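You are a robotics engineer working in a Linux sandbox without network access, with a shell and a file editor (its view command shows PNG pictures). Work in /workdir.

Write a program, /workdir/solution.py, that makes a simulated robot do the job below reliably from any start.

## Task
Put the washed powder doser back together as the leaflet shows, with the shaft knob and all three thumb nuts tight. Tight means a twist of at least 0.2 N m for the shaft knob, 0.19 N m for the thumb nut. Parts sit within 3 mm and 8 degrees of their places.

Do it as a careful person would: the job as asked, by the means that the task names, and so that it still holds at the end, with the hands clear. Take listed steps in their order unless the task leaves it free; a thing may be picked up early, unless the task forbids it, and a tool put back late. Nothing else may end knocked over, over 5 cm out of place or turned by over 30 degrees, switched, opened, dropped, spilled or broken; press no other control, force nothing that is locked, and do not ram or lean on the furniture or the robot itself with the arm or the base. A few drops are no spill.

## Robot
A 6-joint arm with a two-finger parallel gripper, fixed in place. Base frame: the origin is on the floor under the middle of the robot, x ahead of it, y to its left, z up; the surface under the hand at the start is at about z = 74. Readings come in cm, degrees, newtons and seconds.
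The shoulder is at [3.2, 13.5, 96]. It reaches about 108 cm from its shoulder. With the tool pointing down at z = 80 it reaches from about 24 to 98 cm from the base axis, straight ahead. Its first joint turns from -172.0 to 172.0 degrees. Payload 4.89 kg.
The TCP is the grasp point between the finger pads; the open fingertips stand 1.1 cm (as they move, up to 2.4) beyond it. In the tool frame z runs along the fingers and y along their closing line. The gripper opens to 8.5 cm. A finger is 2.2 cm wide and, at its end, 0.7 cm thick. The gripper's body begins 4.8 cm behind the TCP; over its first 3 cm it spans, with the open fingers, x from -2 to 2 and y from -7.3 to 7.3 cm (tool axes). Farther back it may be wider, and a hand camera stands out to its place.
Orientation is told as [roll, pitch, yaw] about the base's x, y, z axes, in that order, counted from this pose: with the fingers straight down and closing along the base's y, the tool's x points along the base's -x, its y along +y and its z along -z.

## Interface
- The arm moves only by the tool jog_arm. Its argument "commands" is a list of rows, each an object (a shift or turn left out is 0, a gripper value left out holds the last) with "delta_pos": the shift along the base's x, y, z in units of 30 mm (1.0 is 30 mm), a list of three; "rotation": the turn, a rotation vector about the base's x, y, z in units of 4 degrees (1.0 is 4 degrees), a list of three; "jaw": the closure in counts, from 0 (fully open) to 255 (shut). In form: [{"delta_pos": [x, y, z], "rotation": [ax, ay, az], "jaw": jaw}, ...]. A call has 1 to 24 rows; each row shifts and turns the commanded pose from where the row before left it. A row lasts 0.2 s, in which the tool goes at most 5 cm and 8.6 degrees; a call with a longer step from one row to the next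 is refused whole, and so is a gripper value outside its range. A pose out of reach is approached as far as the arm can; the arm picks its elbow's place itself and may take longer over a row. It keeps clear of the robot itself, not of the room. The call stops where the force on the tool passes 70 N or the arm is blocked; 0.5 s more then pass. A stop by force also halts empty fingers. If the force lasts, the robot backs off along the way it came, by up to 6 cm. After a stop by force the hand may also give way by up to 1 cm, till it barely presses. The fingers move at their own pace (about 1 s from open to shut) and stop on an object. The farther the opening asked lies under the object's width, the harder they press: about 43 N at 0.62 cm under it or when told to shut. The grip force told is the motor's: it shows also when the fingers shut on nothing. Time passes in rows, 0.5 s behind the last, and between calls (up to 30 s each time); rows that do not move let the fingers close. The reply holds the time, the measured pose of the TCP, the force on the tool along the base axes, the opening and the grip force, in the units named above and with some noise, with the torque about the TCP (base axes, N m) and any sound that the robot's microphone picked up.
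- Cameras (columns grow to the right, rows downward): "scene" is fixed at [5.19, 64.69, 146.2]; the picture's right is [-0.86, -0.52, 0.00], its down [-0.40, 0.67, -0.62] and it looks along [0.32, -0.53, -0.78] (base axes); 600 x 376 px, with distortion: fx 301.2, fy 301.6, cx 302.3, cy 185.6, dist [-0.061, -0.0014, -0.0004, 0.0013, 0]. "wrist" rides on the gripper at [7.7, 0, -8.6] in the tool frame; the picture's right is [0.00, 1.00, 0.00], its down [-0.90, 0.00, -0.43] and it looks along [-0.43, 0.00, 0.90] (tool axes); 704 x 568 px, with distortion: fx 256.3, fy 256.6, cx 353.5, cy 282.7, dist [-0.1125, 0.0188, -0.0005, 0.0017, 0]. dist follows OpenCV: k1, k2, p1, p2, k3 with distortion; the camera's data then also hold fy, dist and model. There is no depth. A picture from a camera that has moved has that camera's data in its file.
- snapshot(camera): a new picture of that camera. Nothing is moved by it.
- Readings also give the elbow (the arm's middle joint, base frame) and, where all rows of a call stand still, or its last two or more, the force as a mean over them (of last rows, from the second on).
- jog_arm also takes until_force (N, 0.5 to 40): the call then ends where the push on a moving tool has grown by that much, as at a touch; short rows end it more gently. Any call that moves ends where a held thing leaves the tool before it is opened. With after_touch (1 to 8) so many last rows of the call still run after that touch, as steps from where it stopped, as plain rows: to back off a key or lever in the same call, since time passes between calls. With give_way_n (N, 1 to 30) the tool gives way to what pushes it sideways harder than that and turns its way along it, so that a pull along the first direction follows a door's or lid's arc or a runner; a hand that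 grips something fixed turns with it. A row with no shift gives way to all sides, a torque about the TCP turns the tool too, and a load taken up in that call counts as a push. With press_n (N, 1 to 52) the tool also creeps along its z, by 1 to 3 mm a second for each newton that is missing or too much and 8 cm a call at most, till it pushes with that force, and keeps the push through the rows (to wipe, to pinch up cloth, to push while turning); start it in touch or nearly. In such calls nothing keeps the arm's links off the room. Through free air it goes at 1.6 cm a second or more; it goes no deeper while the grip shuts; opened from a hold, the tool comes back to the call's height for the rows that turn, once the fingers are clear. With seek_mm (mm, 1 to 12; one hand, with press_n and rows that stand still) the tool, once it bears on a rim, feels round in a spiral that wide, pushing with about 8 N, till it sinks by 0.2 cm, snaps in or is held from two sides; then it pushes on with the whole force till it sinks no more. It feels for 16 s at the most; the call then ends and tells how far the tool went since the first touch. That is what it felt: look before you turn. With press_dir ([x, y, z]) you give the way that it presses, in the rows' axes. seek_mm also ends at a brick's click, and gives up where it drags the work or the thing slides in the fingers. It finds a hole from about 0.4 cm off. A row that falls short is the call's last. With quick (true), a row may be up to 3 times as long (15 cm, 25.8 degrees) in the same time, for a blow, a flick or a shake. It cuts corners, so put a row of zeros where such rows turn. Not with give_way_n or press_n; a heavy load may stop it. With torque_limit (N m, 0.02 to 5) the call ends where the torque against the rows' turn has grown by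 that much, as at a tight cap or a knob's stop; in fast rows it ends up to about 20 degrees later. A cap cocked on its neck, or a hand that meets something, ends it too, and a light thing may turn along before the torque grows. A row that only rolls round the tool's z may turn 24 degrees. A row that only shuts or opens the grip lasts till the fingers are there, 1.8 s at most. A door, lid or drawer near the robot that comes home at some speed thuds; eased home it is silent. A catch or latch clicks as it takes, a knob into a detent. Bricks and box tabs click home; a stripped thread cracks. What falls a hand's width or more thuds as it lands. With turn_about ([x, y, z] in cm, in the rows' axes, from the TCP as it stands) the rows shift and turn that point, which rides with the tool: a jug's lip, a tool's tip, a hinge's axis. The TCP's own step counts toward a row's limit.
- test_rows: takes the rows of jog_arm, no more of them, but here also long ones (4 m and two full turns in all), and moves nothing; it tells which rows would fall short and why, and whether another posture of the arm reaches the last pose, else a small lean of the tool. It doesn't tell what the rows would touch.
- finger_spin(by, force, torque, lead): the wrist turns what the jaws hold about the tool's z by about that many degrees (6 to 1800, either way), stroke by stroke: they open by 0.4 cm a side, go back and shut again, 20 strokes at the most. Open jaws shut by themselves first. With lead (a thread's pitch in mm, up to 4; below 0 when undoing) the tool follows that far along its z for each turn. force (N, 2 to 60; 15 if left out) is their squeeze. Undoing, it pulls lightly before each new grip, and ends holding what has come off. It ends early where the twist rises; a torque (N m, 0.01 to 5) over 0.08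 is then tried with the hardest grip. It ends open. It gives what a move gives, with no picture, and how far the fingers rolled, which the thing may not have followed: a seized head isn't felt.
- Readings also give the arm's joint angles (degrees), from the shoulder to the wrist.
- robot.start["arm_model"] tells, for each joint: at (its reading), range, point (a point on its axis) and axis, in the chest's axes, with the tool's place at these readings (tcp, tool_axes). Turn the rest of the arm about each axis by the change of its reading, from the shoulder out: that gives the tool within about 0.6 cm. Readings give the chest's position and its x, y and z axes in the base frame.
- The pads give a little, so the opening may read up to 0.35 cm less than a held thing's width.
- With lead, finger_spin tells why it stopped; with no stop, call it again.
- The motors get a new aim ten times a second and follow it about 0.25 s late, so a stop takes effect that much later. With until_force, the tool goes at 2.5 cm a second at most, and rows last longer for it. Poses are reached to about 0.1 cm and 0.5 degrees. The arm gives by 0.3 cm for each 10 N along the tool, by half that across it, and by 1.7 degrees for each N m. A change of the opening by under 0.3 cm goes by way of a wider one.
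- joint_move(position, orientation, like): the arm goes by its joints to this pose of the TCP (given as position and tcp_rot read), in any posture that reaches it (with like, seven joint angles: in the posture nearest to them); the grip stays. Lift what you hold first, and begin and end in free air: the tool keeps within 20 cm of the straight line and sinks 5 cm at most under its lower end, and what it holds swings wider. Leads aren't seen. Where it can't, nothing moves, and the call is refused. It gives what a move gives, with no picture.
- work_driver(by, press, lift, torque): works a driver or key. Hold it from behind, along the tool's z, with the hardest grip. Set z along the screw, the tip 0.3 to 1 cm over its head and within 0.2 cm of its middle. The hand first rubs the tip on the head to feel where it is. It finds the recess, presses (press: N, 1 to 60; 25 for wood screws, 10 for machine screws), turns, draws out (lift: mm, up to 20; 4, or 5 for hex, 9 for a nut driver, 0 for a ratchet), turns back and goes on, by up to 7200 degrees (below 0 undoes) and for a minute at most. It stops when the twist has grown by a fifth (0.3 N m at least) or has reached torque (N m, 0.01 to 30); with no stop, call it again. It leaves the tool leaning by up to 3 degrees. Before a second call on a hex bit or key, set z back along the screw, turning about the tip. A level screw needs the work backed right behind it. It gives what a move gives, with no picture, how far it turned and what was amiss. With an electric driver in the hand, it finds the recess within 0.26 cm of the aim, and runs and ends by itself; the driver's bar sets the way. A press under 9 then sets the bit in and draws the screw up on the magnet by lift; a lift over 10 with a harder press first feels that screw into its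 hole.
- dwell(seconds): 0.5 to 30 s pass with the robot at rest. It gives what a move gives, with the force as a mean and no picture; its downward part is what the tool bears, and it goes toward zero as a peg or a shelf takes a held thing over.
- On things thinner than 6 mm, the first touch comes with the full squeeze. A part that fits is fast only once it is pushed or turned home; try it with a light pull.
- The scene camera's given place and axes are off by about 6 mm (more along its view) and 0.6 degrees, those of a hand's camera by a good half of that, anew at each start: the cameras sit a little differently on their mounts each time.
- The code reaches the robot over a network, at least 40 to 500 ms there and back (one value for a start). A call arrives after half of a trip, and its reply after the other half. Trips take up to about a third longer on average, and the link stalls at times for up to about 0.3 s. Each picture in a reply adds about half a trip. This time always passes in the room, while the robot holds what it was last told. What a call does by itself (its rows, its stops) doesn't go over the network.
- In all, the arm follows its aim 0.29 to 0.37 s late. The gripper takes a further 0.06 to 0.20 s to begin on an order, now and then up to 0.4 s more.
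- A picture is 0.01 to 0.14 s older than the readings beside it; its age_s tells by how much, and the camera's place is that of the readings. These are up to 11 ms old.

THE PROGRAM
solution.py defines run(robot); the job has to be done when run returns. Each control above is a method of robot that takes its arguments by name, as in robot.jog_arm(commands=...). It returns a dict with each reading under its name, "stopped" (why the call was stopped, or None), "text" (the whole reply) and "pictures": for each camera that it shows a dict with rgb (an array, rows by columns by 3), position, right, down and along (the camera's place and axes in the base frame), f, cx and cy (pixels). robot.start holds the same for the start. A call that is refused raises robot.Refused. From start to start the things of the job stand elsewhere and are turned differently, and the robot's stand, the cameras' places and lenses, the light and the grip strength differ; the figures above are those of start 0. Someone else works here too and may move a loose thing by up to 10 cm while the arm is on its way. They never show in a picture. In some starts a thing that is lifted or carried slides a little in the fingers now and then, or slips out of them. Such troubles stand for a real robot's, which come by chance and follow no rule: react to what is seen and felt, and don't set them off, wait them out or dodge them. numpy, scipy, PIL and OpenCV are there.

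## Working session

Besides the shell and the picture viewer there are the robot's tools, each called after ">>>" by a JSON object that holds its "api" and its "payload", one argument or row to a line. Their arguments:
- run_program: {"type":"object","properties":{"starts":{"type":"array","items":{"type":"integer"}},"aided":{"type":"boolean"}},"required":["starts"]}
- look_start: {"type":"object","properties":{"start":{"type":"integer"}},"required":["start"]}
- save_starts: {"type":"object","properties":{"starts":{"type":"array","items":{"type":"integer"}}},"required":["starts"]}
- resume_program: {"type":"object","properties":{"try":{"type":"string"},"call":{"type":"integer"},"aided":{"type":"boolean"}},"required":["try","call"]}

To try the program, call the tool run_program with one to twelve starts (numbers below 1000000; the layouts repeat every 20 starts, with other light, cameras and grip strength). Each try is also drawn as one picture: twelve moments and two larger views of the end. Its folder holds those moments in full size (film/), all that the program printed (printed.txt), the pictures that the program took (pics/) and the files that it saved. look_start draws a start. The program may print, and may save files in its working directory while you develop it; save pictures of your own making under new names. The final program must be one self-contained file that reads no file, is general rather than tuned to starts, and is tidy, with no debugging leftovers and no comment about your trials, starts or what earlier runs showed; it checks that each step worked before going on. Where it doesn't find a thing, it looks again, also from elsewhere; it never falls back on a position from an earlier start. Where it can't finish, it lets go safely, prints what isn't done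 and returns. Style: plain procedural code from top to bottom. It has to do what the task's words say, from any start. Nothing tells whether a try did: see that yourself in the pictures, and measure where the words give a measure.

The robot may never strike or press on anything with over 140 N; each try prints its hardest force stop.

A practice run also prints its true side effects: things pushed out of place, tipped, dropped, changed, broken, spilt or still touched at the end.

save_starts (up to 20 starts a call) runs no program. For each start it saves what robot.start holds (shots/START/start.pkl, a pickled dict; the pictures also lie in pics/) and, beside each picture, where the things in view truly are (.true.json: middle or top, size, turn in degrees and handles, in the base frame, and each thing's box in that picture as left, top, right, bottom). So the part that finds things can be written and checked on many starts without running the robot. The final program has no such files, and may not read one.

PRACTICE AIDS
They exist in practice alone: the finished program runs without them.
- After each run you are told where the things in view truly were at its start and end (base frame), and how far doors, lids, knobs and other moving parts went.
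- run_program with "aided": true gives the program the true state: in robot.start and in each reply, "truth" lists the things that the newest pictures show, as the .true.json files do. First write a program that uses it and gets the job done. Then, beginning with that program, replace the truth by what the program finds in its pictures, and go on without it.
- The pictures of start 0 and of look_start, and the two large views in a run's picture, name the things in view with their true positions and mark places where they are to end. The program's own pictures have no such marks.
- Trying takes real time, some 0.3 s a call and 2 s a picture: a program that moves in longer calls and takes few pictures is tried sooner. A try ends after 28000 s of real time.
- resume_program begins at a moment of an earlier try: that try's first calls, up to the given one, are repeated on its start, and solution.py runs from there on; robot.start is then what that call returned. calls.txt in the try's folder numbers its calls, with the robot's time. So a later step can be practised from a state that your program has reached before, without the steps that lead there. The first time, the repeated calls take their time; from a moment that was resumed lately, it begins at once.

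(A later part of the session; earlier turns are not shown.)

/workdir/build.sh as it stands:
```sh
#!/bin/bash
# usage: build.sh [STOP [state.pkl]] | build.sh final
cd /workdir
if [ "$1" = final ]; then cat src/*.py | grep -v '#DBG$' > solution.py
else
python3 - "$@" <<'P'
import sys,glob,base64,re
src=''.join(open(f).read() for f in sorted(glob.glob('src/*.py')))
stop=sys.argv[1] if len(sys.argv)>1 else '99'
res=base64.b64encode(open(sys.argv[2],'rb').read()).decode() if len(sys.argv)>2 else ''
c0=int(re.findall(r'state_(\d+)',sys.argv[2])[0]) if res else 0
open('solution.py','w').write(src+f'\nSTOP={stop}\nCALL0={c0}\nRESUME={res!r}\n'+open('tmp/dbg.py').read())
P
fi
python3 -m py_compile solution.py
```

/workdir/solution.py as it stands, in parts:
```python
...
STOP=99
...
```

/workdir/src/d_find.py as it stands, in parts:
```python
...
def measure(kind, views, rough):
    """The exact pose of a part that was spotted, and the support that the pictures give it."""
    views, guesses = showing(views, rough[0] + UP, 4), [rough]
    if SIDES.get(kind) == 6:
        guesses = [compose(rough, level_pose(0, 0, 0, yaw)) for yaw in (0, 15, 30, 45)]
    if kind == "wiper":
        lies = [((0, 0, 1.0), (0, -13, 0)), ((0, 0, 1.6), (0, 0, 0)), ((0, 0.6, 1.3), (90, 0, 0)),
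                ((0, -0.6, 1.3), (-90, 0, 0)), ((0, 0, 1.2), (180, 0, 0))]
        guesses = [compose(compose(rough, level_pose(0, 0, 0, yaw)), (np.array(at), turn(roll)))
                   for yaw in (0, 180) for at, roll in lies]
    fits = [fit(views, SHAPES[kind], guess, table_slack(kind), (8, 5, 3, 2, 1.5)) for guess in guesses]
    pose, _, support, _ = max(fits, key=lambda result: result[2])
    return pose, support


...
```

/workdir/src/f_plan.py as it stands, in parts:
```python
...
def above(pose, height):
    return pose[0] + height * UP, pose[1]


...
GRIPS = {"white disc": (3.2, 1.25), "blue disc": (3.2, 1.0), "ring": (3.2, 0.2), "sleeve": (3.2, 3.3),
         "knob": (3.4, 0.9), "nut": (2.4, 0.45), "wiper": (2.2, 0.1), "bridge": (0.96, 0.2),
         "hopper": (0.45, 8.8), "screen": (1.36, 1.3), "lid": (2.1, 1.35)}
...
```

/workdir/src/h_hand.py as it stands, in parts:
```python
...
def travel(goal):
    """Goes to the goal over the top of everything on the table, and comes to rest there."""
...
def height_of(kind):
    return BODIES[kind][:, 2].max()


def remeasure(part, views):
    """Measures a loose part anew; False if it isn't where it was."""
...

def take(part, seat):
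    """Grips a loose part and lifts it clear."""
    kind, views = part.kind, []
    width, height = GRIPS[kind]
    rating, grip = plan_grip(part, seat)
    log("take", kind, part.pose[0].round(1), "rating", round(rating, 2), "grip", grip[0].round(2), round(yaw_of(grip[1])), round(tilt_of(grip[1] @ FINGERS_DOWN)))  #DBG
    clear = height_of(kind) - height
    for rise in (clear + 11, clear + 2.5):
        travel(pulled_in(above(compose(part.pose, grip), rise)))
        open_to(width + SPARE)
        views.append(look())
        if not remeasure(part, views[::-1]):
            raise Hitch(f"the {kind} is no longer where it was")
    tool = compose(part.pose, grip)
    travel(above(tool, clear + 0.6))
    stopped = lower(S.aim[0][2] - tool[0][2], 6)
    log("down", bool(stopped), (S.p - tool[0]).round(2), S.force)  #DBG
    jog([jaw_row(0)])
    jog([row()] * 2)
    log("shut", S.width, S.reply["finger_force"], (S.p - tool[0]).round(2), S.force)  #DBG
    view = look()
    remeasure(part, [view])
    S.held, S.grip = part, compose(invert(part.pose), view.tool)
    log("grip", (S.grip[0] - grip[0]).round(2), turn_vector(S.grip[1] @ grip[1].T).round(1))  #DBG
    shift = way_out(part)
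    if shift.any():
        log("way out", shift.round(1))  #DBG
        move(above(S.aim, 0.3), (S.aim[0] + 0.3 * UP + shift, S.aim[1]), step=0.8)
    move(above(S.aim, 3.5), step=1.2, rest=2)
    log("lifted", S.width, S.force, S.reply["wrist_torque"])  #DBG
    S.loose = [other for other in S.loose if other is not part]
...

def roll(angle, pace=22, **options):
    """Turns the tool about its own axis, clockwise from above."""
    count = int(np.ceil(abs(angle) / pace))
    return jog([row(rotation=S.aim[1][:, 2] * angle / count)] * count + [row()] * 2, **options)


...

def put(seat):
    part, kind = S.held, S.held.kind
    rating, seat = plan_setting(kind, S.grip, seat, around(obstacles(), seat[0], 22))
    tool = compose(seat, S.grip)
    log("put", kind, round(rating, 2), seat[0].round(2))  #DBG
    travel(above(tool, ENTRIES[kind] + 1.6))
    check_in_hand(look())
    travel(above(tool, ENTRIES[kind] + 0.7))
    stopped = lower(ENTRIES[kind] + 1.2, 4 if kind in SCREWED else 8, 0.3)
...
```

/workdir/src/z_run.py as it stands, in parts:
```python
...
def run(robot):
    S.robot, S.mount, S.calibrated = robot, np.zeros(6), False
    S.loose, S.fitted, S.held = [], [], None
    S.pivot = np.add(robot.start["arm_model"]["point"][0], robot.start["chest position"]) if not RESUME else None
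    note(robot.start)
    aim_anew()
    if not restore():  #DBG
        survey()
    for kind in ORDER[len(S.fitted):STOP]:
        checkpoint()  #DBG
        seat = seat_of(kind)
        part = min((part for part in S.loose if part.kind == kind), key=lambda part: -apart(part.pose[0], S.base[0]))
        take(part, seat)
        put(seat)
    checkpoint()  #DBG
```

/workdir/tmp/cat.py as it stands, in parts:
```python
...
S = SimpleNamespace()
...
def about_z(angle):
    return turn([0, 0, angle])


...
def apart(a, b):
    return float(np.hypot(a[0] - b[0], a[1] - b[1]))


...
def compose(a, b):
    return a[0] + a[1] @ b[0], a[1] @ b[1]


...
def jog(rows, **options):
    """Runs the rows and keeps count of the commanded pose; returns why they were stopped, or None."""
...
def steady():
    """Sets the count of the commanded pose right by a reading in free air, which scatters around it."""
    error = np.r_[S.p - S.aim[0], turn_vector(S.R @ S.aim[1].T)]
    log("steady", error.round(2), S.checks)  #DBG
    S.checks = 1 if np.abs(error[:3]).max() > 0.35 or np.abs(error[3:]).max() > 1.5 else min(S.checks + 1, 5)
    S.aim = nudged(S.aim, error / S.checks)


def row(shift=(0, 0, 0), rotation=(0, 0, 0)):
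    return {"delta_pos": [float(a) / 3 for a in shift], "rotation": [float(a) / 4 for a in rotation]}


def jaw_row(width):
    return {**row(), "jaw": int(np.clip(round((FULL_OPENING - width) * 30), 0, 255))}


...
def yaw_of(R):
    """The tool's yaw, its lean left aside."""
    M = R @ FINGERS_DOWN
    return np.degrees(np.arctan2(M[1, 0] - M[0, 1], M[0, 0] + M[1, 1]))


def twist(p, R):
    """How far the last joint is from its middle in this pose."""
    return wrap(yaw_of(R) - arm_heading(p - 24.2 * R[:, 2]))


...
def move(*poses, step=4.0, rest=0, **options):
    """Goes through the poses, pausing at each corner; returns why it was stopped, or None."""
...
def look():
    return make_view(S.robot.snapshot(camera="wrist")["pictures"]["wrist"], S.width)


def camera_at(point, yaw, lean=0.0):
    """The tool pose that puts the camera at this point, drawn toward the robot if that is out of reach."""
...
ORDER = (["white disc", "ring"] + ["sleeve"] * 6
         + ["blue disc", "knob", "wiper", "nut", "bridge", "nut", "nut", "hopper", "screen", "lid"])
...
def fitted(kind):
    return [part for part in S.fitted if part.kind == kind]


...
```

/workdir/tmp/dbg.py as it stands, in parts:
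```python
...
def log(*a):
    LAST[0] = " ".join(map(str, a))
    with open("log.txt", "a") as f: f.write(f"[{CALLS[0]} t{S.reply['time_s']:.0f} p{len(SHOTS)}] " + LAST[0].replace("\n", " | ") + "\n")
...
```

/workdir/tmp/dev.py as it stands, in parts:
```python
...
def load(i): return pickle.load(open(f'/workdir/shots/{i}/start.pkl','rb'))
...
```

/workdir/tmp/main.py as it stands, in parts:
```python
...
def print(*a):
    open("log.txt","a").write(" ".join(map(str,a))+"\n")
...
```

```bash
cd /workdir && grep -v -e steady runs/011_start0/log.txt | cut -c1-330; head -50 runs/011_start0/calls.txt | tail -22 | cut -c1-150
```

```text
[204 t342 p0] CHECKPOINT 9
[204 t342 p0] take knob [33.6 72.8 74. ] rating 1.24 grip [0.   0.   3.22] 60 0
[207 t348 p1] remeasure knob [ 0.03 -0.01  0.  ] [ 0.   0.  -1.4] 0.9 48
[209 t350 p2] remeasure knob [-0.01 -0.02  0.  ] [0.  0.  0.6] 0.86 96
[211 t353 p2] down False [ 0.01  0.05 -0.  ] [ 0.3  0.  -0.3]
[213 t356 p2] shut 3.32 43.0 [0.04 0.02 0.04] [ 0.6 -0.1  0.2]
[214 t356 p3] remeasure knob [ 0.04 -0.01  0.  ] [0.  0.  0.6] 0.94 31
[214 t356 p3] grip [0.01 0.06 0.01] [-0.2  0.2 -0.6]
[215 t358 p3] lifted 3.32 [-0.9 -0.3 -1.6] [0.0, 0.02, 0.03]
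[215 t358 p3] put knob 0.5 [54.01 25.   84.6 ]
[217 t364 p4] in hand [ 0.008 -0.001 -0.021] [0.   0.26 0.09] 0.71 31 w 3.32
[219 t367 p4] lowered True [0.03 0.03 0.79] [ 0.9 -0.2  0.4] [-0.01, -0.03, 0.04]
[220 t368 p4] rest None [0.03 0.03 0.79] [0.1 0.2] 151 [0.36, 0.06, 0.06] [0.03, -0.01, 0.01] 3.3 
[222 t370 p5] pull stopped in row 3: the force on the tool changed by as much as was aske [0.03 0.03 0.79] [0.2 0.2] 151 [ 0.9  0.  -0.7] [0.05, -0.01, -0.01] 3.3 
[223 t372 p5] back None [0.01 0.03 0.79] [ 0.2 -0.1] 151 [2.19, 1.43, 1.71] [0.22, 0.03, 0.0] 3.3 
[224 t374 p5] roll None [0.04 0.04 0.76] [-0.2  0.5] 51 [3.35, 2.42, 0.0] [-0.01, 0.03, 0.04] 3.3 
[226 t379 p5] roll None [0.02 0.01 0.72] [ 0.5 -0.1] -49 [3.2, 2.15, 2.26] [-0.01, 0.0, 0.04] 3.3 
[228 t383 p5] roll None [0.02 0.03 0.68] [-0.6  0.3] -149 [0.15, 0.65, 2.96] [0.03, 0.05, 0.04] 3.3 
[231 t386 p6] pull stopped in row 3: the force on the tool changed by as much as was aske [0.02 0.02 0.68] [-0.6  0.3] -149 [1.  0.1 1.3] [0.06, 0.01, -0.03] 3.3 
[232 t388 p6] back None [0.02 0.02 0.68] [-0.5  0.1] -149 [3.25, 1.75, -0.32] [0.09, 0.06, -0.03] 3.3 
[235 t395 p6] open None [-0.08 -0.03  0.72] [-0.3  0.1] 160 [-0.26, -0.11, -0.2] [-0.04, 0.02, 0.0] 4.56 
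[237 t397 p6] shut None [-0.07  0.03  0.74] [-0.2  0. ] 160 [0.31, 2.39, 0.63] [0.04, 0.04, 0.04] 3.34 
[238 t403 p6] roll None [-0.05 -0.06  0.63] [-0.5  0.3] -155 [1.35, -2.34, -0.03] [0.05, -0.04, 0.01] 3.34 
[242 t410 p6] open None [-0.12  0.04  0.63] [-0.1  0.1] 160 [0.36, 0.09, -0.18] [0.02, 0.03, 0.0] 4.59 
[244 t413 p6] shut None [-0.11  0.04  0.64] [-0.1  0.1] 160 [0.12, -0.08, 0.5] [0.01, -0.04, 0.0] 3.39 
[245 t419 p6] roll None [-0.08 -0.09  0.52] [-0.4  0.1] -155 [0.05, 0.06, -0.43] [0.03, 0.08, -0.02] 3.39 
[249 t429 p6] open None [-0.02 -0.06  0.42] [-0.2  0.2] 160 [-0.01, -0.2, 0.1] [0.0, -0.01, -0.02] 4.56 
[251 t431 p6] shut None [-0.04  0.02  0.43] [-0.1  0.1] 160 [0.27, 2.89, 0.48] [0.04, -0.02, 0.0] 3.32 
[252 t437 p6] roll None [-0.01 -0.01  0.31] [-0.5  0.3] -155 [3.89, 1.9, -0.08] [0.05, -0.01, 0.04] 3.32 
[256 t445 p6] open None [-0.04 -0.06  0.3 ] [-0.1  0.1] 160 [0.01, 0.1, -0.21] [-0.02, -0.01, -0.01] 4.59 
[258 t447 p6] shut None [-0.03  0.01  0.32] [-0.   0.1] 160 [0.29, 2.46, 0.88] [0.01, -0.03, 0.0] 3.28 
[259 t454 p6] roll None [-0.03 -0.03  0.25] [-0.4  0.1] -155 [0.18, 0.43, -1.58] [0.04, -0.02, 0.0] 3.28 
[263 t463 p6] open None [-0.04 -0.04  0.31] [-0.2  0.2] 160 [-0.05, 0.11, -0.14] [-0.02, 0.02, 0.0] 4.58 
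[265 t466 p6] shut None [-0.05  0.02  0.35] [-0.2  0. ] 160 [0.16, 2.6, 0.44] [0.05, 0.0, 0.01] 3.37 
[266 t472 p6] roll None [-0.04 -0.03  0.24] [-0.4  0.3] -155 [-0.01, 0.77, -0.38] [0.02, 0.01, -0.01] 3.37 
[270 t480 p6] open None [-0.04 -0.01  0.22] [-0.1  0.1] 160 [-0.13, 0.0, 0.26] [-0.01, 0.0, -0.02] 4.59 
[272 t483 p6] shut None [-0.04  0.02  0.24] [-0.1  0.1] 160 [0.44, 1.75, 0.5] [0.0, -0.02, 0.0] 3.38 
[273 t488 p6] roll stopped in row 21: the torque grew by the amount asked; the commanded  [ 0.02 -0.05  0.13] [ 0.8 -0.3] -116 [0.  0.4 0. ] [0.05, -0.04, -0.23] 3.38 
[275 t501 p7] spin  axes: [[1.0, 0.0, 0.0], [0.0, 1.0, 0.0], [0.0, 0.0, 1.0]] | fingers rol [ 0.   -0.04  0.13] [-0.7  0.5] -129 [0.05, 0.02, 0.16] [0.02, -0.01, 0.01] 5.05 
[275 t501 p7]  axes: [[1.0, 0.0, 0.0], [0.0, 1.0, 0.0], [0.0, 0.0, 1.0]] | fingers rolled: 8.0 | strokes: 2 | stopped: the twist at the wrist rose to the torque asked for ['stopped', 'text', 'time_s', 'position', 'tcp_rot', 'ft_force', 'mean force', 'wrist_torque', 'width', 'finger_force', 'joint angles', 'elbow', 'chest positio
[278 t504 p9] seated [-0.01  0.05  0.01] [0.   0.   0.43] 0.73 48
[278 t504 p9] CHECKPOINT 10
29 50.4 s snapshot
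30 82.5 s jog_arm
31 84.0 s jog_arm
32 84.1 s snapshot
33 86.0 s jog_arm
34 86.1 s snapshot
35 87.6 s jog_arm
36 89.0 s jog_arm
37 90.6 s jog_arm
38 91.7 s jog_arm
39 91.8 s snapshot
40 93.7 s jog_arm
41 97.6 s jog_arm
42 97.8 s snapshot
43 99.2 s jog_arm
44 102.1 s jog_arm
45 103.8 s jog_arm
46 103.9 s snapshot
47 106.2 s jog_arm
48 108.3 s jog_arm
49 108.3 s snapshot
50 116.2 s jog_arm
```

View /workdir/runs/011_start0/film.png

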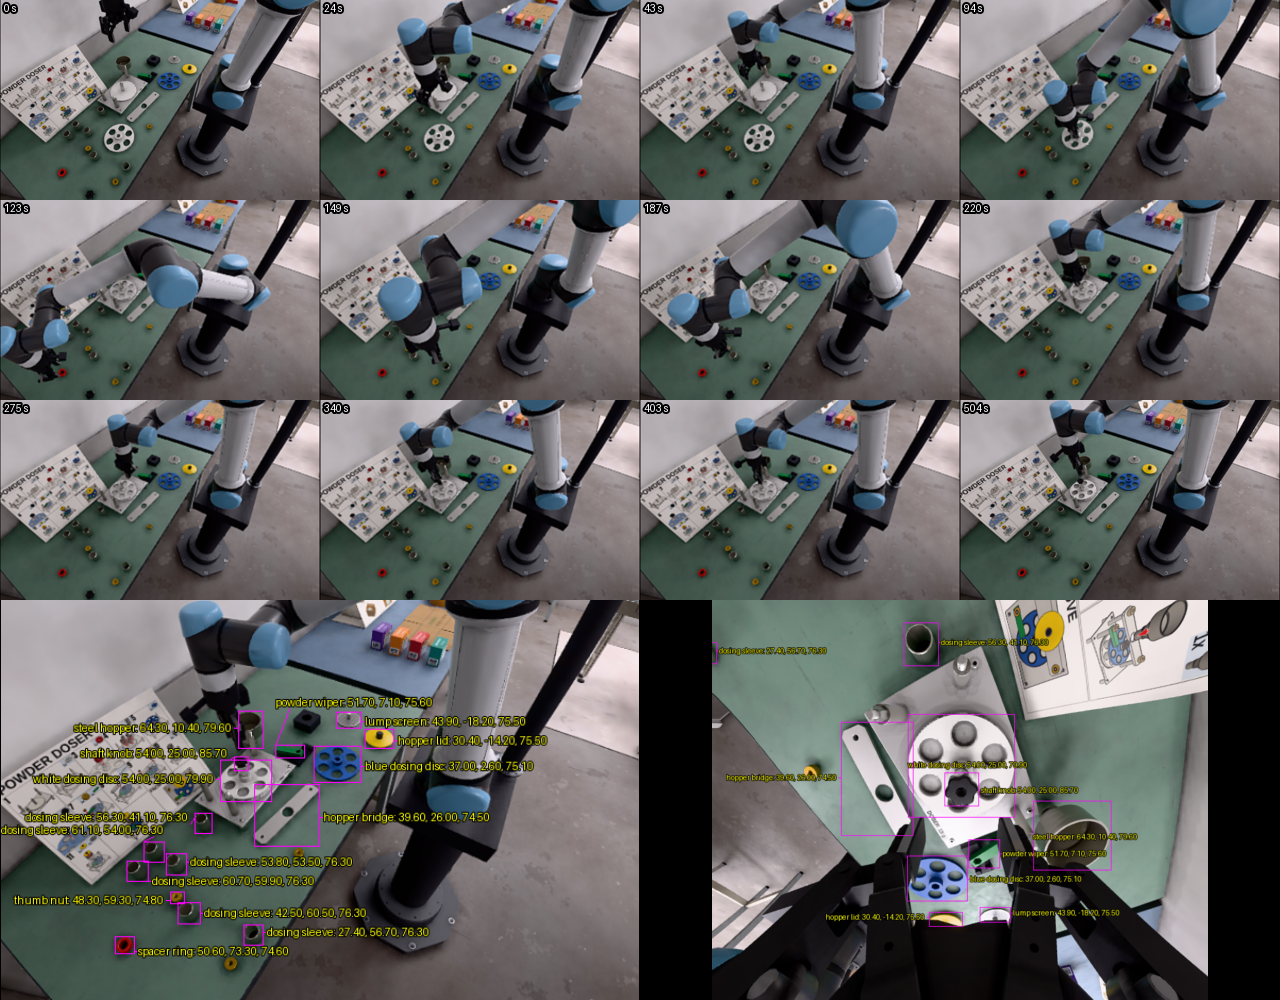

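```bash
cd /workdir && python3 - <<'P'
import json,glob
names={}
for f in glob.glob('shots/*/pics/*.true.json'):
    for t in json.load(open(f))['things']: names[t['name']]=t
for n,t in names.items(): print(n,{k:v for k,v in t.items() if k not in('name','box')})
def sub(f,a,b,cnt=1):
    s=open(f).read(); assert a in s,(f,a); open(f,'w').write(s.replace(a,b,cnt))
s=open('src/h_hand.py').read()
a=s.index('def roll(angle'); b=s.index('def put(seat)')
s=s[:a]+'''def roll_rows(angle, pace):
    """Rows that turn the tool about its own axis, clockwise from above."""
    count = max(1, int(np.ceil(abs(angle) / pace)))
    return [row(rotation=S.aim[1][:, 2] * angle / count)] * count


def screw(kind, tool):
    def tell(what, stopped=None):  #DBG
        log(what, str(stopped)[:60], (S.p - tool[0]).round(2), round(twist(S.p, S.R)), S.reply.get("mean force", S.force), S.reply["wrist_torque"], S.width, S.reply.get("heard", ""))  #DBG
    look()
    move(above(S.aim, -0.1), rest=2)
    tell("back")  #DBG
    tell("roll", jog(roll_rows(300, 15) + [row()] * 2))  #DBG
    aim = S.aim
    tell("pull", jog([row((0, 0, 0.1))] * 5, until_force=4))  #DBG
    S.aim = np.r_[aim[0][:2], S.p[2]], aim[1]
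    for _ in range(14):
        jog([jaw_row(GRIPS[kind][0] + 1.0)] + roll_rows(twist(*S.aim) - 160, 23) + [row((0, 0, -0.1)), row(), row()])
        steady()
        move((np.r_[tool[0][:2], S.aim[0][2]], S.aim[1]))
        jog([jaw_row(0)])
        stopped = jog(roll_rows(315, 15) + [row()] * 2, torque_limit=0.12)
        tell("roll", stopped)  #DBG
        if stopped or S.width < 1:
            break
    look()
    if twist(*S.aim) < -100:
        jog([jaw_row(GRIPS[kind][0] + 1.0)] + roll_rows(twist(*S.aim), 23) + [jaw_row(0)])
    for k in range(8 if len(fitted("nut")) < 2 else 22):
        jog(roll_rows(3, 3) + [row()] * 3)
        tell("more")  #DBG
        if len(fitted("nut")) < 2 and S.reply["wrist_torque"][2] > 0.3 or S.reply["wrist_torque"][2] < -0.3 and len(fitted("nut")) < 2:
            break
    if len(fitted("nut")) == 0:
        for k in range(10):
            jog(roll_rows(-2, 2) + [row()] * 3)
            tell("undo")  #DBG
        tell("again", jog(roll_rows(60, 2) + [row()] * 2, torque_limit=0.3))  #DBG
    jog([jaw_row(GRIPS[kind][0] + 1.0)])
    look()


'''+s[b:]
open('src/h_hand.py','w').write(s)
sub('src/d_find.py','''((0, -0.6, 1.3), (-90, 0, 0)), ((0, 0, 1.2), (180, 0, 0))]''','''((0, -0.6, 1.3), (-90, 0, 0))]''')
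sub('src/z_run.py','''    for kind in ORDER[len(S.fitted):STOP]:''','''    for kind in ORDER[10:]:''')
sub('src/z_run.py','key=lambda part: -apart(part.pose[0], S.base[0]))','key=lambda part: apart(part.pose[0], S.pivot))')
sub('src/z_run.py','''        take(part, seat)
        put(seat)
''','''        try:
            take(part, seat)
        except (Hitch, TypeError) as hitch:
            log("HITCH", hitch)
            S.fitted.append(SimpleNamespace(kind=kind, pose=seat))
            S.loose.remove(part) if False else None
            continue
        put(seat)
''')
sub('src/f_plan.py','"wiper": (2.2, 0.1)','"wiper": (2.2, 0.25)')
sub('src/h_hand.py','''    clear = height_of(kind) - height
''','''    clear = height_of(kind) - height
    if kind == "wiper":
        for side in (-70, 70):
            yaw = yaw_of(compose(part.pose, grip)[1]) + side
            travel(camera_at(part.pose[0] + about_z(yaw) @ (-5, 0, 25), yaw))
            views.append(look())
''')
sub('src/h_hand.py','''    remeasure(part, [view])
    S.held''','''    if kind != "wiper":
        remeasure(part, [view])
    S.held''')
P
./build.sh
```

```text
white dosing disc {'centre': [61.9, -1.3, 75.3], 'size': [14.4, 14.4, 2.6], 'yaw': -132.0, 'tilt': 0, 'foot_top_z': [74.0, 76.6]}
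blue dosing disc {'centre': [28.7, -36.6, 75.1], 'size': [14.4, 14.4, 2.2], 'yaw': -128.0, 'tilt': 0, 'foot_top_z': [74.0, 76.2]}
dosing sleeve {'centre': [67.7, 13.8, 76.3], 'size': [3.2, 3.2, 4.6], 'yaw': -173.0, 'tilt': 0, 'foot_top_z': [74.0, 78.6]}
spacer ring {'centre': [74.0, -19.5, 74.6], 'size': [3.2, 3.0, 1.2], 'yaw': -82.0, 'tilt': 0, 'foot_top_z': [74.0, 75.2]}
powder wiper {'centre': [59.8, -50.0, 75.1], 'size': [8.7, 2.2, 2.4], 'yaw': -178.0, 'tilt': 13, 'foot_top_z': [72.9, 77.2]}
hopper bridge {'centre': [41.6, -13.6, 74.5], 'size': [23.2, 4.4, 1.0], 'yaw': 44.0, 'tilt': 0, 'foot_top_z': [74.0, 75.0]}
steel hopper {'centre': [33.6, -54.4, 80.2], 'size': [9.2, 9.2, 11.3], 'yaw': -135.0, 'tilt': 0, 'foot_top_z': [74.6, 85.9]}
lump screen {'centre': [25.1, -67.8, 75.5], 'size': [8.4, 8.4, 3.0], 'yaw': 149.0, 'tilt': 0, 'foot_top_z': [74.0, 77.0]}
hopper lid {'centre': [10.6, -49.0, 75.5], 'size': [9.4, 9.4, 3.1], 'yaw': -159.0, 'tilt': 0, 'foot_top_z': [74.0, 77.1]}
shaft knob {'centre': [87.6, -10.4, 75.1], 'size': [3.4, 3.2, 2.2], 'yaw': 140.0, 'tilt': 0, 'foot_top_z': [74.0, 76.2]}
thumb nut {'centre': [78.3, 10.7, 74.8], 'size': [2.5, 2.4, 1.6], 'yaw': -157.0, 'tilt': 0, 'foot_top_z': [74.0, 75.6]}
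```

>>> {"api": "run_program", "payload": {
  "starts": [1,4,7,9,13,15]
}}

```text
start 1: the program ran to its end; ended at 650 s after 326 calls; force stops 0; side effects: none; picture: runs/012_start1/film.png
truly, at the start (base frame, cm): white dosing disc middle [61.9, -1.3, 75.3], turned -132.0 degrees; blue dosing disc middle [28.7, -36.6, 75.1], turned -128.0 degrees; dosing sleeve middle [68.0, -41.5, 76.3], turned -143.0 degrees; dosing sleeve middle [44.1, -23.0, 76.3], turned 143.0 degrees; dosing sleeve middle [49.6, -18.5, 76.3], turned 28.0 degrees; dosing sleeve middle [74.9, -10.2, 76.3], turned -116.0 degrees; dosing sleeve middle [68.1, -16.5, 76.3], turned 159.0 degrees; dosing sleeve middle [67.7, 13.8, 76.3], turned -173.0 degrees; spacer ring middle [74.0, -19.5, 74.6], turned -82.0 degrees; powder wiper middle [59.8, -50.0, 75.1], turned -178.0 degrees; hopper bridge middle [41.6, -13.6, 74.5], turned 44.0 degrees; steel hopper middle [33.6, -54.4, 80.2], turned -135.0 degrees; lump screen middle [25.1, -67.8, 75.5], turned 149.0 degrees; hopper lid middle [10.6, -49.0, 75.5], turned -159.0 degrees; shaft knob middle [87.6, -10.4, 75.1], turned 140.0 degrees; thumb nut middle [78.3, 10.7, 74.8], turned -157.0 degrees
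truly, at the end (base frame, cm): white dosing disc middle [61.9, -1.3, 75.3], turned -132.0 degrees; blue dosing disc middle [28.7, -36.6, 75.1], turned -128.0 degrees; dosing sleeve middle [68.0, -41.5, 76.3], turned -143.0 degrees; dosing sleeve middle [44.1, -23.0, 76.3], turned 143.0 degrees; dosing sleeve middle [49.6, -18.5, 76.3], turned 28.0 degrees; dosing sleeve middle [74.9, -10.2, 76.3], turned -116.0 degrees; dosing sleeve middle [68.1, -16.5, 76.3], turned 159.0 degrees; spacer ring middle [74.0, -19.5, 74.6], turned -82.0 degrees; powder wiper middle [61.5, -23.4, 84.5], turned -135.0 degrees; hopper bridge middle [62.8, -34.4, 85.7], turned 45.0 degrees; steel hopper middle [62.7, -34.4, 89.0], turned -106.0 degrees; hopper lid middle [62.7, -34.4, 95.5], turned -99.0 degrees; shaft knob middle [87.6, -10.4, 75.1], turned 140.0 degrees; thumb nut middle [69.9, -27.4, 87.0], turned -57.0 degrees; thumb nut middle [63.6, -21.2, 86.5], turned 103.0 degrees; thumb nut middle [55.7, -41.6, 87.0], turned -149.0 degrees

start 4: the program ran to its end; ended at 677 s after 334 calls; force stops 0; side effects: none; picture: runs/012_start4/film.png
truly, at the start (base frame, cm): white dosing disc middle [35.7, 39.1, 75.3], turned -68.0 degrees; blue dosing disc middle [35.4, -3.8, 75.1], turned 8.0 degrees; dosing sleeve middle [65.3, 53.1, 76.3], turned -155.0 degrees; dosing sleeve middle [65.0, 36.8, 76.3], turned -173.0 degrees; dosing sleeve middle [44.9, 54.3, 76.3], turned 68.0 degrees; dosing sleeve middle [64.7, 23.1, 76.3], turned 32.0 degrees; dosing sleeve middle [63.0, 46.8, 76.3], turned -168.0 degrees; dosing sleeve middle [54.1, 62.5, 76.3], turned -157.0 degrees; spacer ring middle [50.6, 42.3, 74.6], turned -14.0 degrees; powder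 wiper middle [31.5, -19.5, 75.1], turned -75.0 degrees; hopper bridge middle [36.1, 14.6, 74.5], turned 0.0 degrees; steel hopper middle [78.1, 1.0, 79.6], turned -81.0 degrees; lump screen middle [61.6, -35.8, 75.5], turned 0.0 degrees; hopper lid middle [33.6, -33.0, 75.5], turned -42.0 degrees; shaft knob middle [47.6, 60.0, 75.1], turned 170.0 degrees; thumb nut middle [34.2, 24.6, 74.8], turned -159.0 degrees
truly, at the end (base frame, cm): white dosing disc middle [35.7, 39.1, 75.3], turned -68.0 degrees; blue dosing disc middle [35.4, -3.8, 75.1], turned 8.0 degrees; dosing sleeve middle [65.3, 53.1, 76.3], turned -155.0 degrees; dosing sleeve middle [65.0, 36.8, 76.3], turned -173.0 degrees; dosing sleeve middle [44.9, 54.3, 76.3], turned 68.0 degrees; dosing sleeve middle [64.7, 23.1, 76.3], turned 32.0 degrees; dosing sleeve middle [63.0, 46.8, 76.3], turned -168.0 degrees; dosing sleeve middle [54.1, 62.5, 76.3], turned -157.0 degrees; spacer ring middle [50.6, 42.3, 74.6], turned -14.0 degrees; powder wiper middle [50.0, 22.0, 84.5], turned -90.0 degrees; hopper bridge middle [58.8, 15.0, 85.7], turned 90.0 degrees; steel hopper middle [58.8, 14.9, 89.0], turned -67.0 degrees; hopper lid middle [58.9, 14.9, 95.5], turned 33.0 degrees; shaft knob middle [47.6, 60.0, 75.1], turned 170.0 degrees; thumb nut middle [50.0, 25.0, 86.5], turned -33.0 degrees; thumb nut middle [58.8, 25.0, 87.0], turned 31.0 degrees

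start 7: the program ran to its end; ended at 132 s after 46 calls; force stops 0; side effects: none; picture: runs/012_start7/film.png
truly, at the start (base frame, cm): white dosing disc middle [58.8, -7.4, 75.3], turned -145.0 degrees; blue dosing disc middle [18.4, -36.0, 75.1], turned -144.0 degrees; dosing sleeve middle [62.3, -20.9, 76.3], turned 139.0 degrees; dosing sleeve middle [71.8, 17.3, 76.3], turned 144.0 degrees; dosing sleeve middle [79.1, -3.8, 76.3], turned -156.0 degrees; dosing sleeve middle [68.9, -16.4, 76.3], turned 156.0 degrees; dosing sleeve middle [70.5, -25.1, 76.3], turned 99.0 degrees; dosing sleeve middle [56.9, 7.9, 76.3], turned 67.0 degrees; spacer ring middle [73.5, -0.2, 74.6], turned 156.0 degrees; powder wiper middle [45.5, -49.5, 75.1], turned 52.0 degrees; hopper bridge middle [43.6, -23.6, 74.5], turned -141.0 degrees; steel hopper middle [38.4, -62.4, 79.6], turned 131.0 degrees; lump screen middle [13.1, -54.6, 75.5], turned 116.0 degrees; hopper lid middle [25.9, -20.4, 75.5], turned -159.0 degrees; shaft knob middle [83.8, 2.5, 75.1], turned -97.0 degrees; thumb nut middle [43.9, -8.9, 74.8], turned 45.0 degrees
truly, at the end (base frame, cm): blue dosing disc middle [18.4, -36.0, 75.1], turned -144.0 degrees; dosing sleeve middle [70.5, -25.1, 76.3], turned 99.0 degrees; powder wiper middle [45.7, -60.3, 75.1], turned 28.0 degrees; hopper bridge middle [43.6, -23.6, 74.5], turned -141.0 degrees; steel hopper middle [38.4, -62.4, 79.6], turned 131.0 degrees; lump screen middle [13.1, -54.6, 75.5], turned 116.0 degrees; hopper lid middle [25.9, -20.4, 75.5], turned -159.0 degrees; shaft knob middle [83.8, 2.5, 75.1], turned -97.0 degrees; wiper rest middle [33.2, -41.7, 74.8], turned -135.0 degrees; hopper holder middle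 [29.3, -55.5, 75.7], turned -135.0 degrees; leaflet middle [85.0, -34.1, 87.3], turned -130.0 degrees
 line 1192, in run
    put(seat)
    ~~~^^^^^^
  File "solution.py", line 1109, in put
    travel(above(tool, ENTRIES[kind] + 1.6))
    ~~~~~~^^^^^^^^^^^^^^^^^^^^^^^^^^^^^^^^^^
  File "solution.py", line 964, in travel
    raise Hitch(f"the arm was stopped: {stopped}")
<run_path>.Hitch: the arm was stopped: stopped in row 9: the held thing left the tool; the commanded pose is now the measured one

start 9: the program ran to its end; ended at 695 s after 329 calls; force stops 0; side effects: none; picture: runs/012_start9/film.png
truly, at the start (base frame, cm): white dosing disc middle [50.9, -4.9, 75.3], turned -135.0 degrees; blue dosing disc middle [23.4, -30.3, 75.1], turned 77.0 degrees; dosing sleeve middle [28.5, -16.3, 76.3], turned -35.0 degrees; dosing sleeve middle [61.0, -26.2, 76.3], turned 111.0 degrees; dosing sleeve middle [58.8, -16.2, 76.3], turned 49.0 degrees; dosing sleeve middle [78.9, -9.9, 76.3], turned 138.0 degrees; dosing sleeve middle [49.6, -19.6, 76.3], turned -147.0 degrees; dosing sleeve middle [66.6, -15.9, 76.3], turned -69.0 degrees; spacer ring middle [76.1, 7.5, 74.6], turned -37.0 degrees; powder wiper middle [30.5, -46.6, 75.7], turned -100.0 degrees; hopper bridge middle [39.1, -18.9, 74.5], turned -45.0 degrees; steel hopper middle [38.2, -54.7, 79.6], turned 147.0 degrees; lump screen middle [13.9, -66.0, 75.5], turned -39.0 degrees; hopper lid middle [13.3, -45.2, 75.5], turned -127.0 degrees; shaft knob middle [60.6, 3.4, 75.1], turned 82.0 degrees; thumb nut middle [69.2, -20.8, 74.8], turned -27.0 degrees
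truly, at the end (base frame, cm): white dosing disc middle [50.9, -4.9, 75.3], turned -135.0 degrees; blue dosing disc middle [23.4, -30.3, 75.1], turned 77.0 degrees; dosing sleeve middle [28.5, -16.3, 76.3], turned -35.0 degrees; dosing sleeve middle [61.0, -26.2, 76.3], turned 111.0 degrees; dosing sleeve middle [58.8, -16.2, 76.3], turned 49.0 degrees; dosing sleeve middle [78.9, -9.9, 76.3], turned 138.0 degrees; dosing sleeve middle [49.6, -19.6, 76.3], turned -147.0 degrees; dosing sleeve middle [66.6, -15.9, 76.3], turned -69.0 degrees; spacer ring middle [76.1, 7.5, 74.6], turned -37.0 degrees; powder wiper middle [50.9, -26.9, 84.5], turned -135.0 degrees; hopper bridge middle [52.1, -38.1, 85.7], turned -135.0 degrees; steel hopper middle [52.2, -38.1, 89.0], turned 161.0 degrees; lump screen middle [10.1, -70.4, 75.5], turned -46.0 degrees; hopper lid middle [52.1, -38.0, 95.5], turned -82.0 degrees; thumb nut middle [45.1, -45.1, 87.0], turned 70.0 degrees; thumb nut middle [59.3, -31.0, 87.0], turned -113.0 degrees

start 13: the program ran to its end; ended at 594 s after 258 calls; force stops 0; side effects: none; picture: runs/012_start13/film.png
truly, at the start (base frame, cm): white dosing disc middle [60.5, 4.7, 75.3], turned -134.0 degrees; blue dosing disc middle [29.3, -27.1, 75.1], turned 136.0 degrees; dosing sleeve middle [82.3, -11.4, 76.3], turned -48.0 degrees; dosing sleeve middle [71.8, -15.2, 76.3], turned -48.0 degrees; dosing sleeve middle [82.3, 13.5, 76.3], turned 0.0 degrees; dosing sleeve middle [83.1, 0.5, 76.3], turned 82.0 degrees; dosing sleeve middle [69.1, -4.0, 76.3], turned -113.0 degrees; dosing sleeve middle [66.5, 15.2, 76.3], turned -67.0 degrees; spacer ring middle [87.4, 20.6, 74.6], turned -160.0 degrees; powder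 wiper middle [43.2, -32.8, 75.7], turned 41.0 degrees; hopper bridge middle [43.3, -10.3, 74.5], turned -111.0 degrees; steel hopper middle [38.8, -56.2, 80.2], turned -124.0 degrees; lump screen middle [48.6, -47.6, 75.5], turned 43.0 degrees; hopper lid middle [20.3, -48.2, 75.5], turned 137.0 degrees; shaft knob middle [89.6, -5.6, 75.1], turned 41.0 degrees; thumb nut middle [78.0, 16.4, 74.8], turned -132.0 degrees
truly, at the end (base frame, cm): white dosing disc middle [60.5, 4.7, 75.3], turned -134.0 degrees; blue dosing disc middle [29.3, -27.1, 75.1], turned 136.0 degrees; dosing sleeve middle [82.3, -11.4, 76.3], turned -48.0 degrees; dosing sleeve middle [71.8, -15.2, 76.3], turned -48.0 degrees; dosing sleeve middle [82.3, 13.5, 76.3], turned 0.0 degrees; dosing sleeve middle [83.1, 0.5, 76.3], turned 82.0 degrees; dosing sleeve middle [69.1, -4.0, 76.3], turned -113.0 degrees; dosing sleeve middle [66.5, 15.2, 76.3], turned -67.0 degrees; spacer ring middle [87.4, 20.6, 74.6], turned -160.0 degrees; powder wiper middle [61.5, -16.3, 84.5], turned -135.0 degrees; hopper bridge middle [62.8, -27.5, 85.7], turned 45.0 degrees; steel hopper middle [62.8, -27.5, 89.0], turned -94.0 degrees; hopper lid middle [62.8, -27.5, 95.5], turned -178.0 degrees; shaft knob middle [89.6, -5.6, 75.1], turned 41.0 degrees; thumb nut middle [69.9, -20.4, 87.0], turned -70.0 degrees; thumb nut middle [98.8, 6.3, 74.8], turned -130.0 degrees

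start 15: the program ran to its end; ended at 684 s after 332 calls; force stops 0; side effects: none; picture: runs/012_start15/film.png
truly, at the start (base frame, cm): white dosing disc middle [59.5, -1.3, 75.3], turned -133.0 degrees; blue dosing disc middle [24.3, -37.9, 75.1], turned -16.0 degrees; dosing sleeve middle [77.7, -22.4, 76.3], turned -150.0 degrees; dosing sleeve middle [69.8, 8.9, 76.3], turned -137.0 degrees; dosing sleeve middle [69.2, -23.7, 76.3], turned -55.0 degrees; dosing sleeve middle [89.6, -5.8, 76.3], turned 22.0 degrees; dosing sleeve middle [67.3, -45.1, 76.3], turned 43.0 degrees; dosing sleeve middle [64.7, -20.7, 76.3], turned 55.0 degrees; spacer ring middle [78.3, -5.4, 74.6], turned 149.0 degrees; powder wiper middle [38.5, -47.6, 75.7], turned -135.0 degrees; hopper bridge middle [45.5, -22.4, 74.5], turned 10.0 degrees; steel hopper middle [48.7, -50.7, 79.6], turned -56.0 degrees; lump screen middle [20.9, -73.9, 75.5], turned -52.0 degrees; hopper lid middle [8.7, -50.4, 75.5], turned 21.0 degrees; shaft knob middle [91.1, 8.1, 75.1], turned -38.0 degrees; thumb nut middle [63.3, 12.0, 74.8], turned -147.0 degrees
truly, at the end (base frame, cm): white dosing disc middle [59.5, -1.3, 75.3], turned -133.0 degrees; blue dosing disc middle [24.3, -37.9, 75.1], turned -16.0 degrees; dosing sleeve middle [77.7, -22.4, 76.3], turned -150.0 degrees; dosing sleeve middle [69.8, 8.9, 76.3], turned -137.0 degrees; dosing sleeve middle [69.2, -23.7, 76.3], turned -55.0 degrees; dosing sleeve middle [89.6, -5.8, 76.3], turned 22.0 degrees; dosing sleeve middle [67.3, -45.1, 76.3], turned 43.0 degrees; dosing sleeve middle [64.7, -20.7, 76.3], turned 55.0 degrees; spacer ring middle [78.3, -5.4, 74.6], turned 149.0 degrees; powder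 wiper middle [58.0, -26.9, 84.5], turned -135.0 degrees; hopper bridge middle [59.3, -38.1, 85.7], turned -135.0 degrees; steel hopper middle [59.3, -38.1, 89.0], turned -42.0 degrees; hopper lid middle [59.2, -38.0, 95.5], turned 81.0 degrees; shaft knob middle [91.1, 8.1, 75.1], turned -38.0 degrees; thumb nut middle [60.1, -24.8, 86.5], turned -79.0 degrees; thumb nut middle [52.2, -45.1, 87.0], turned -14.0 degrees
```

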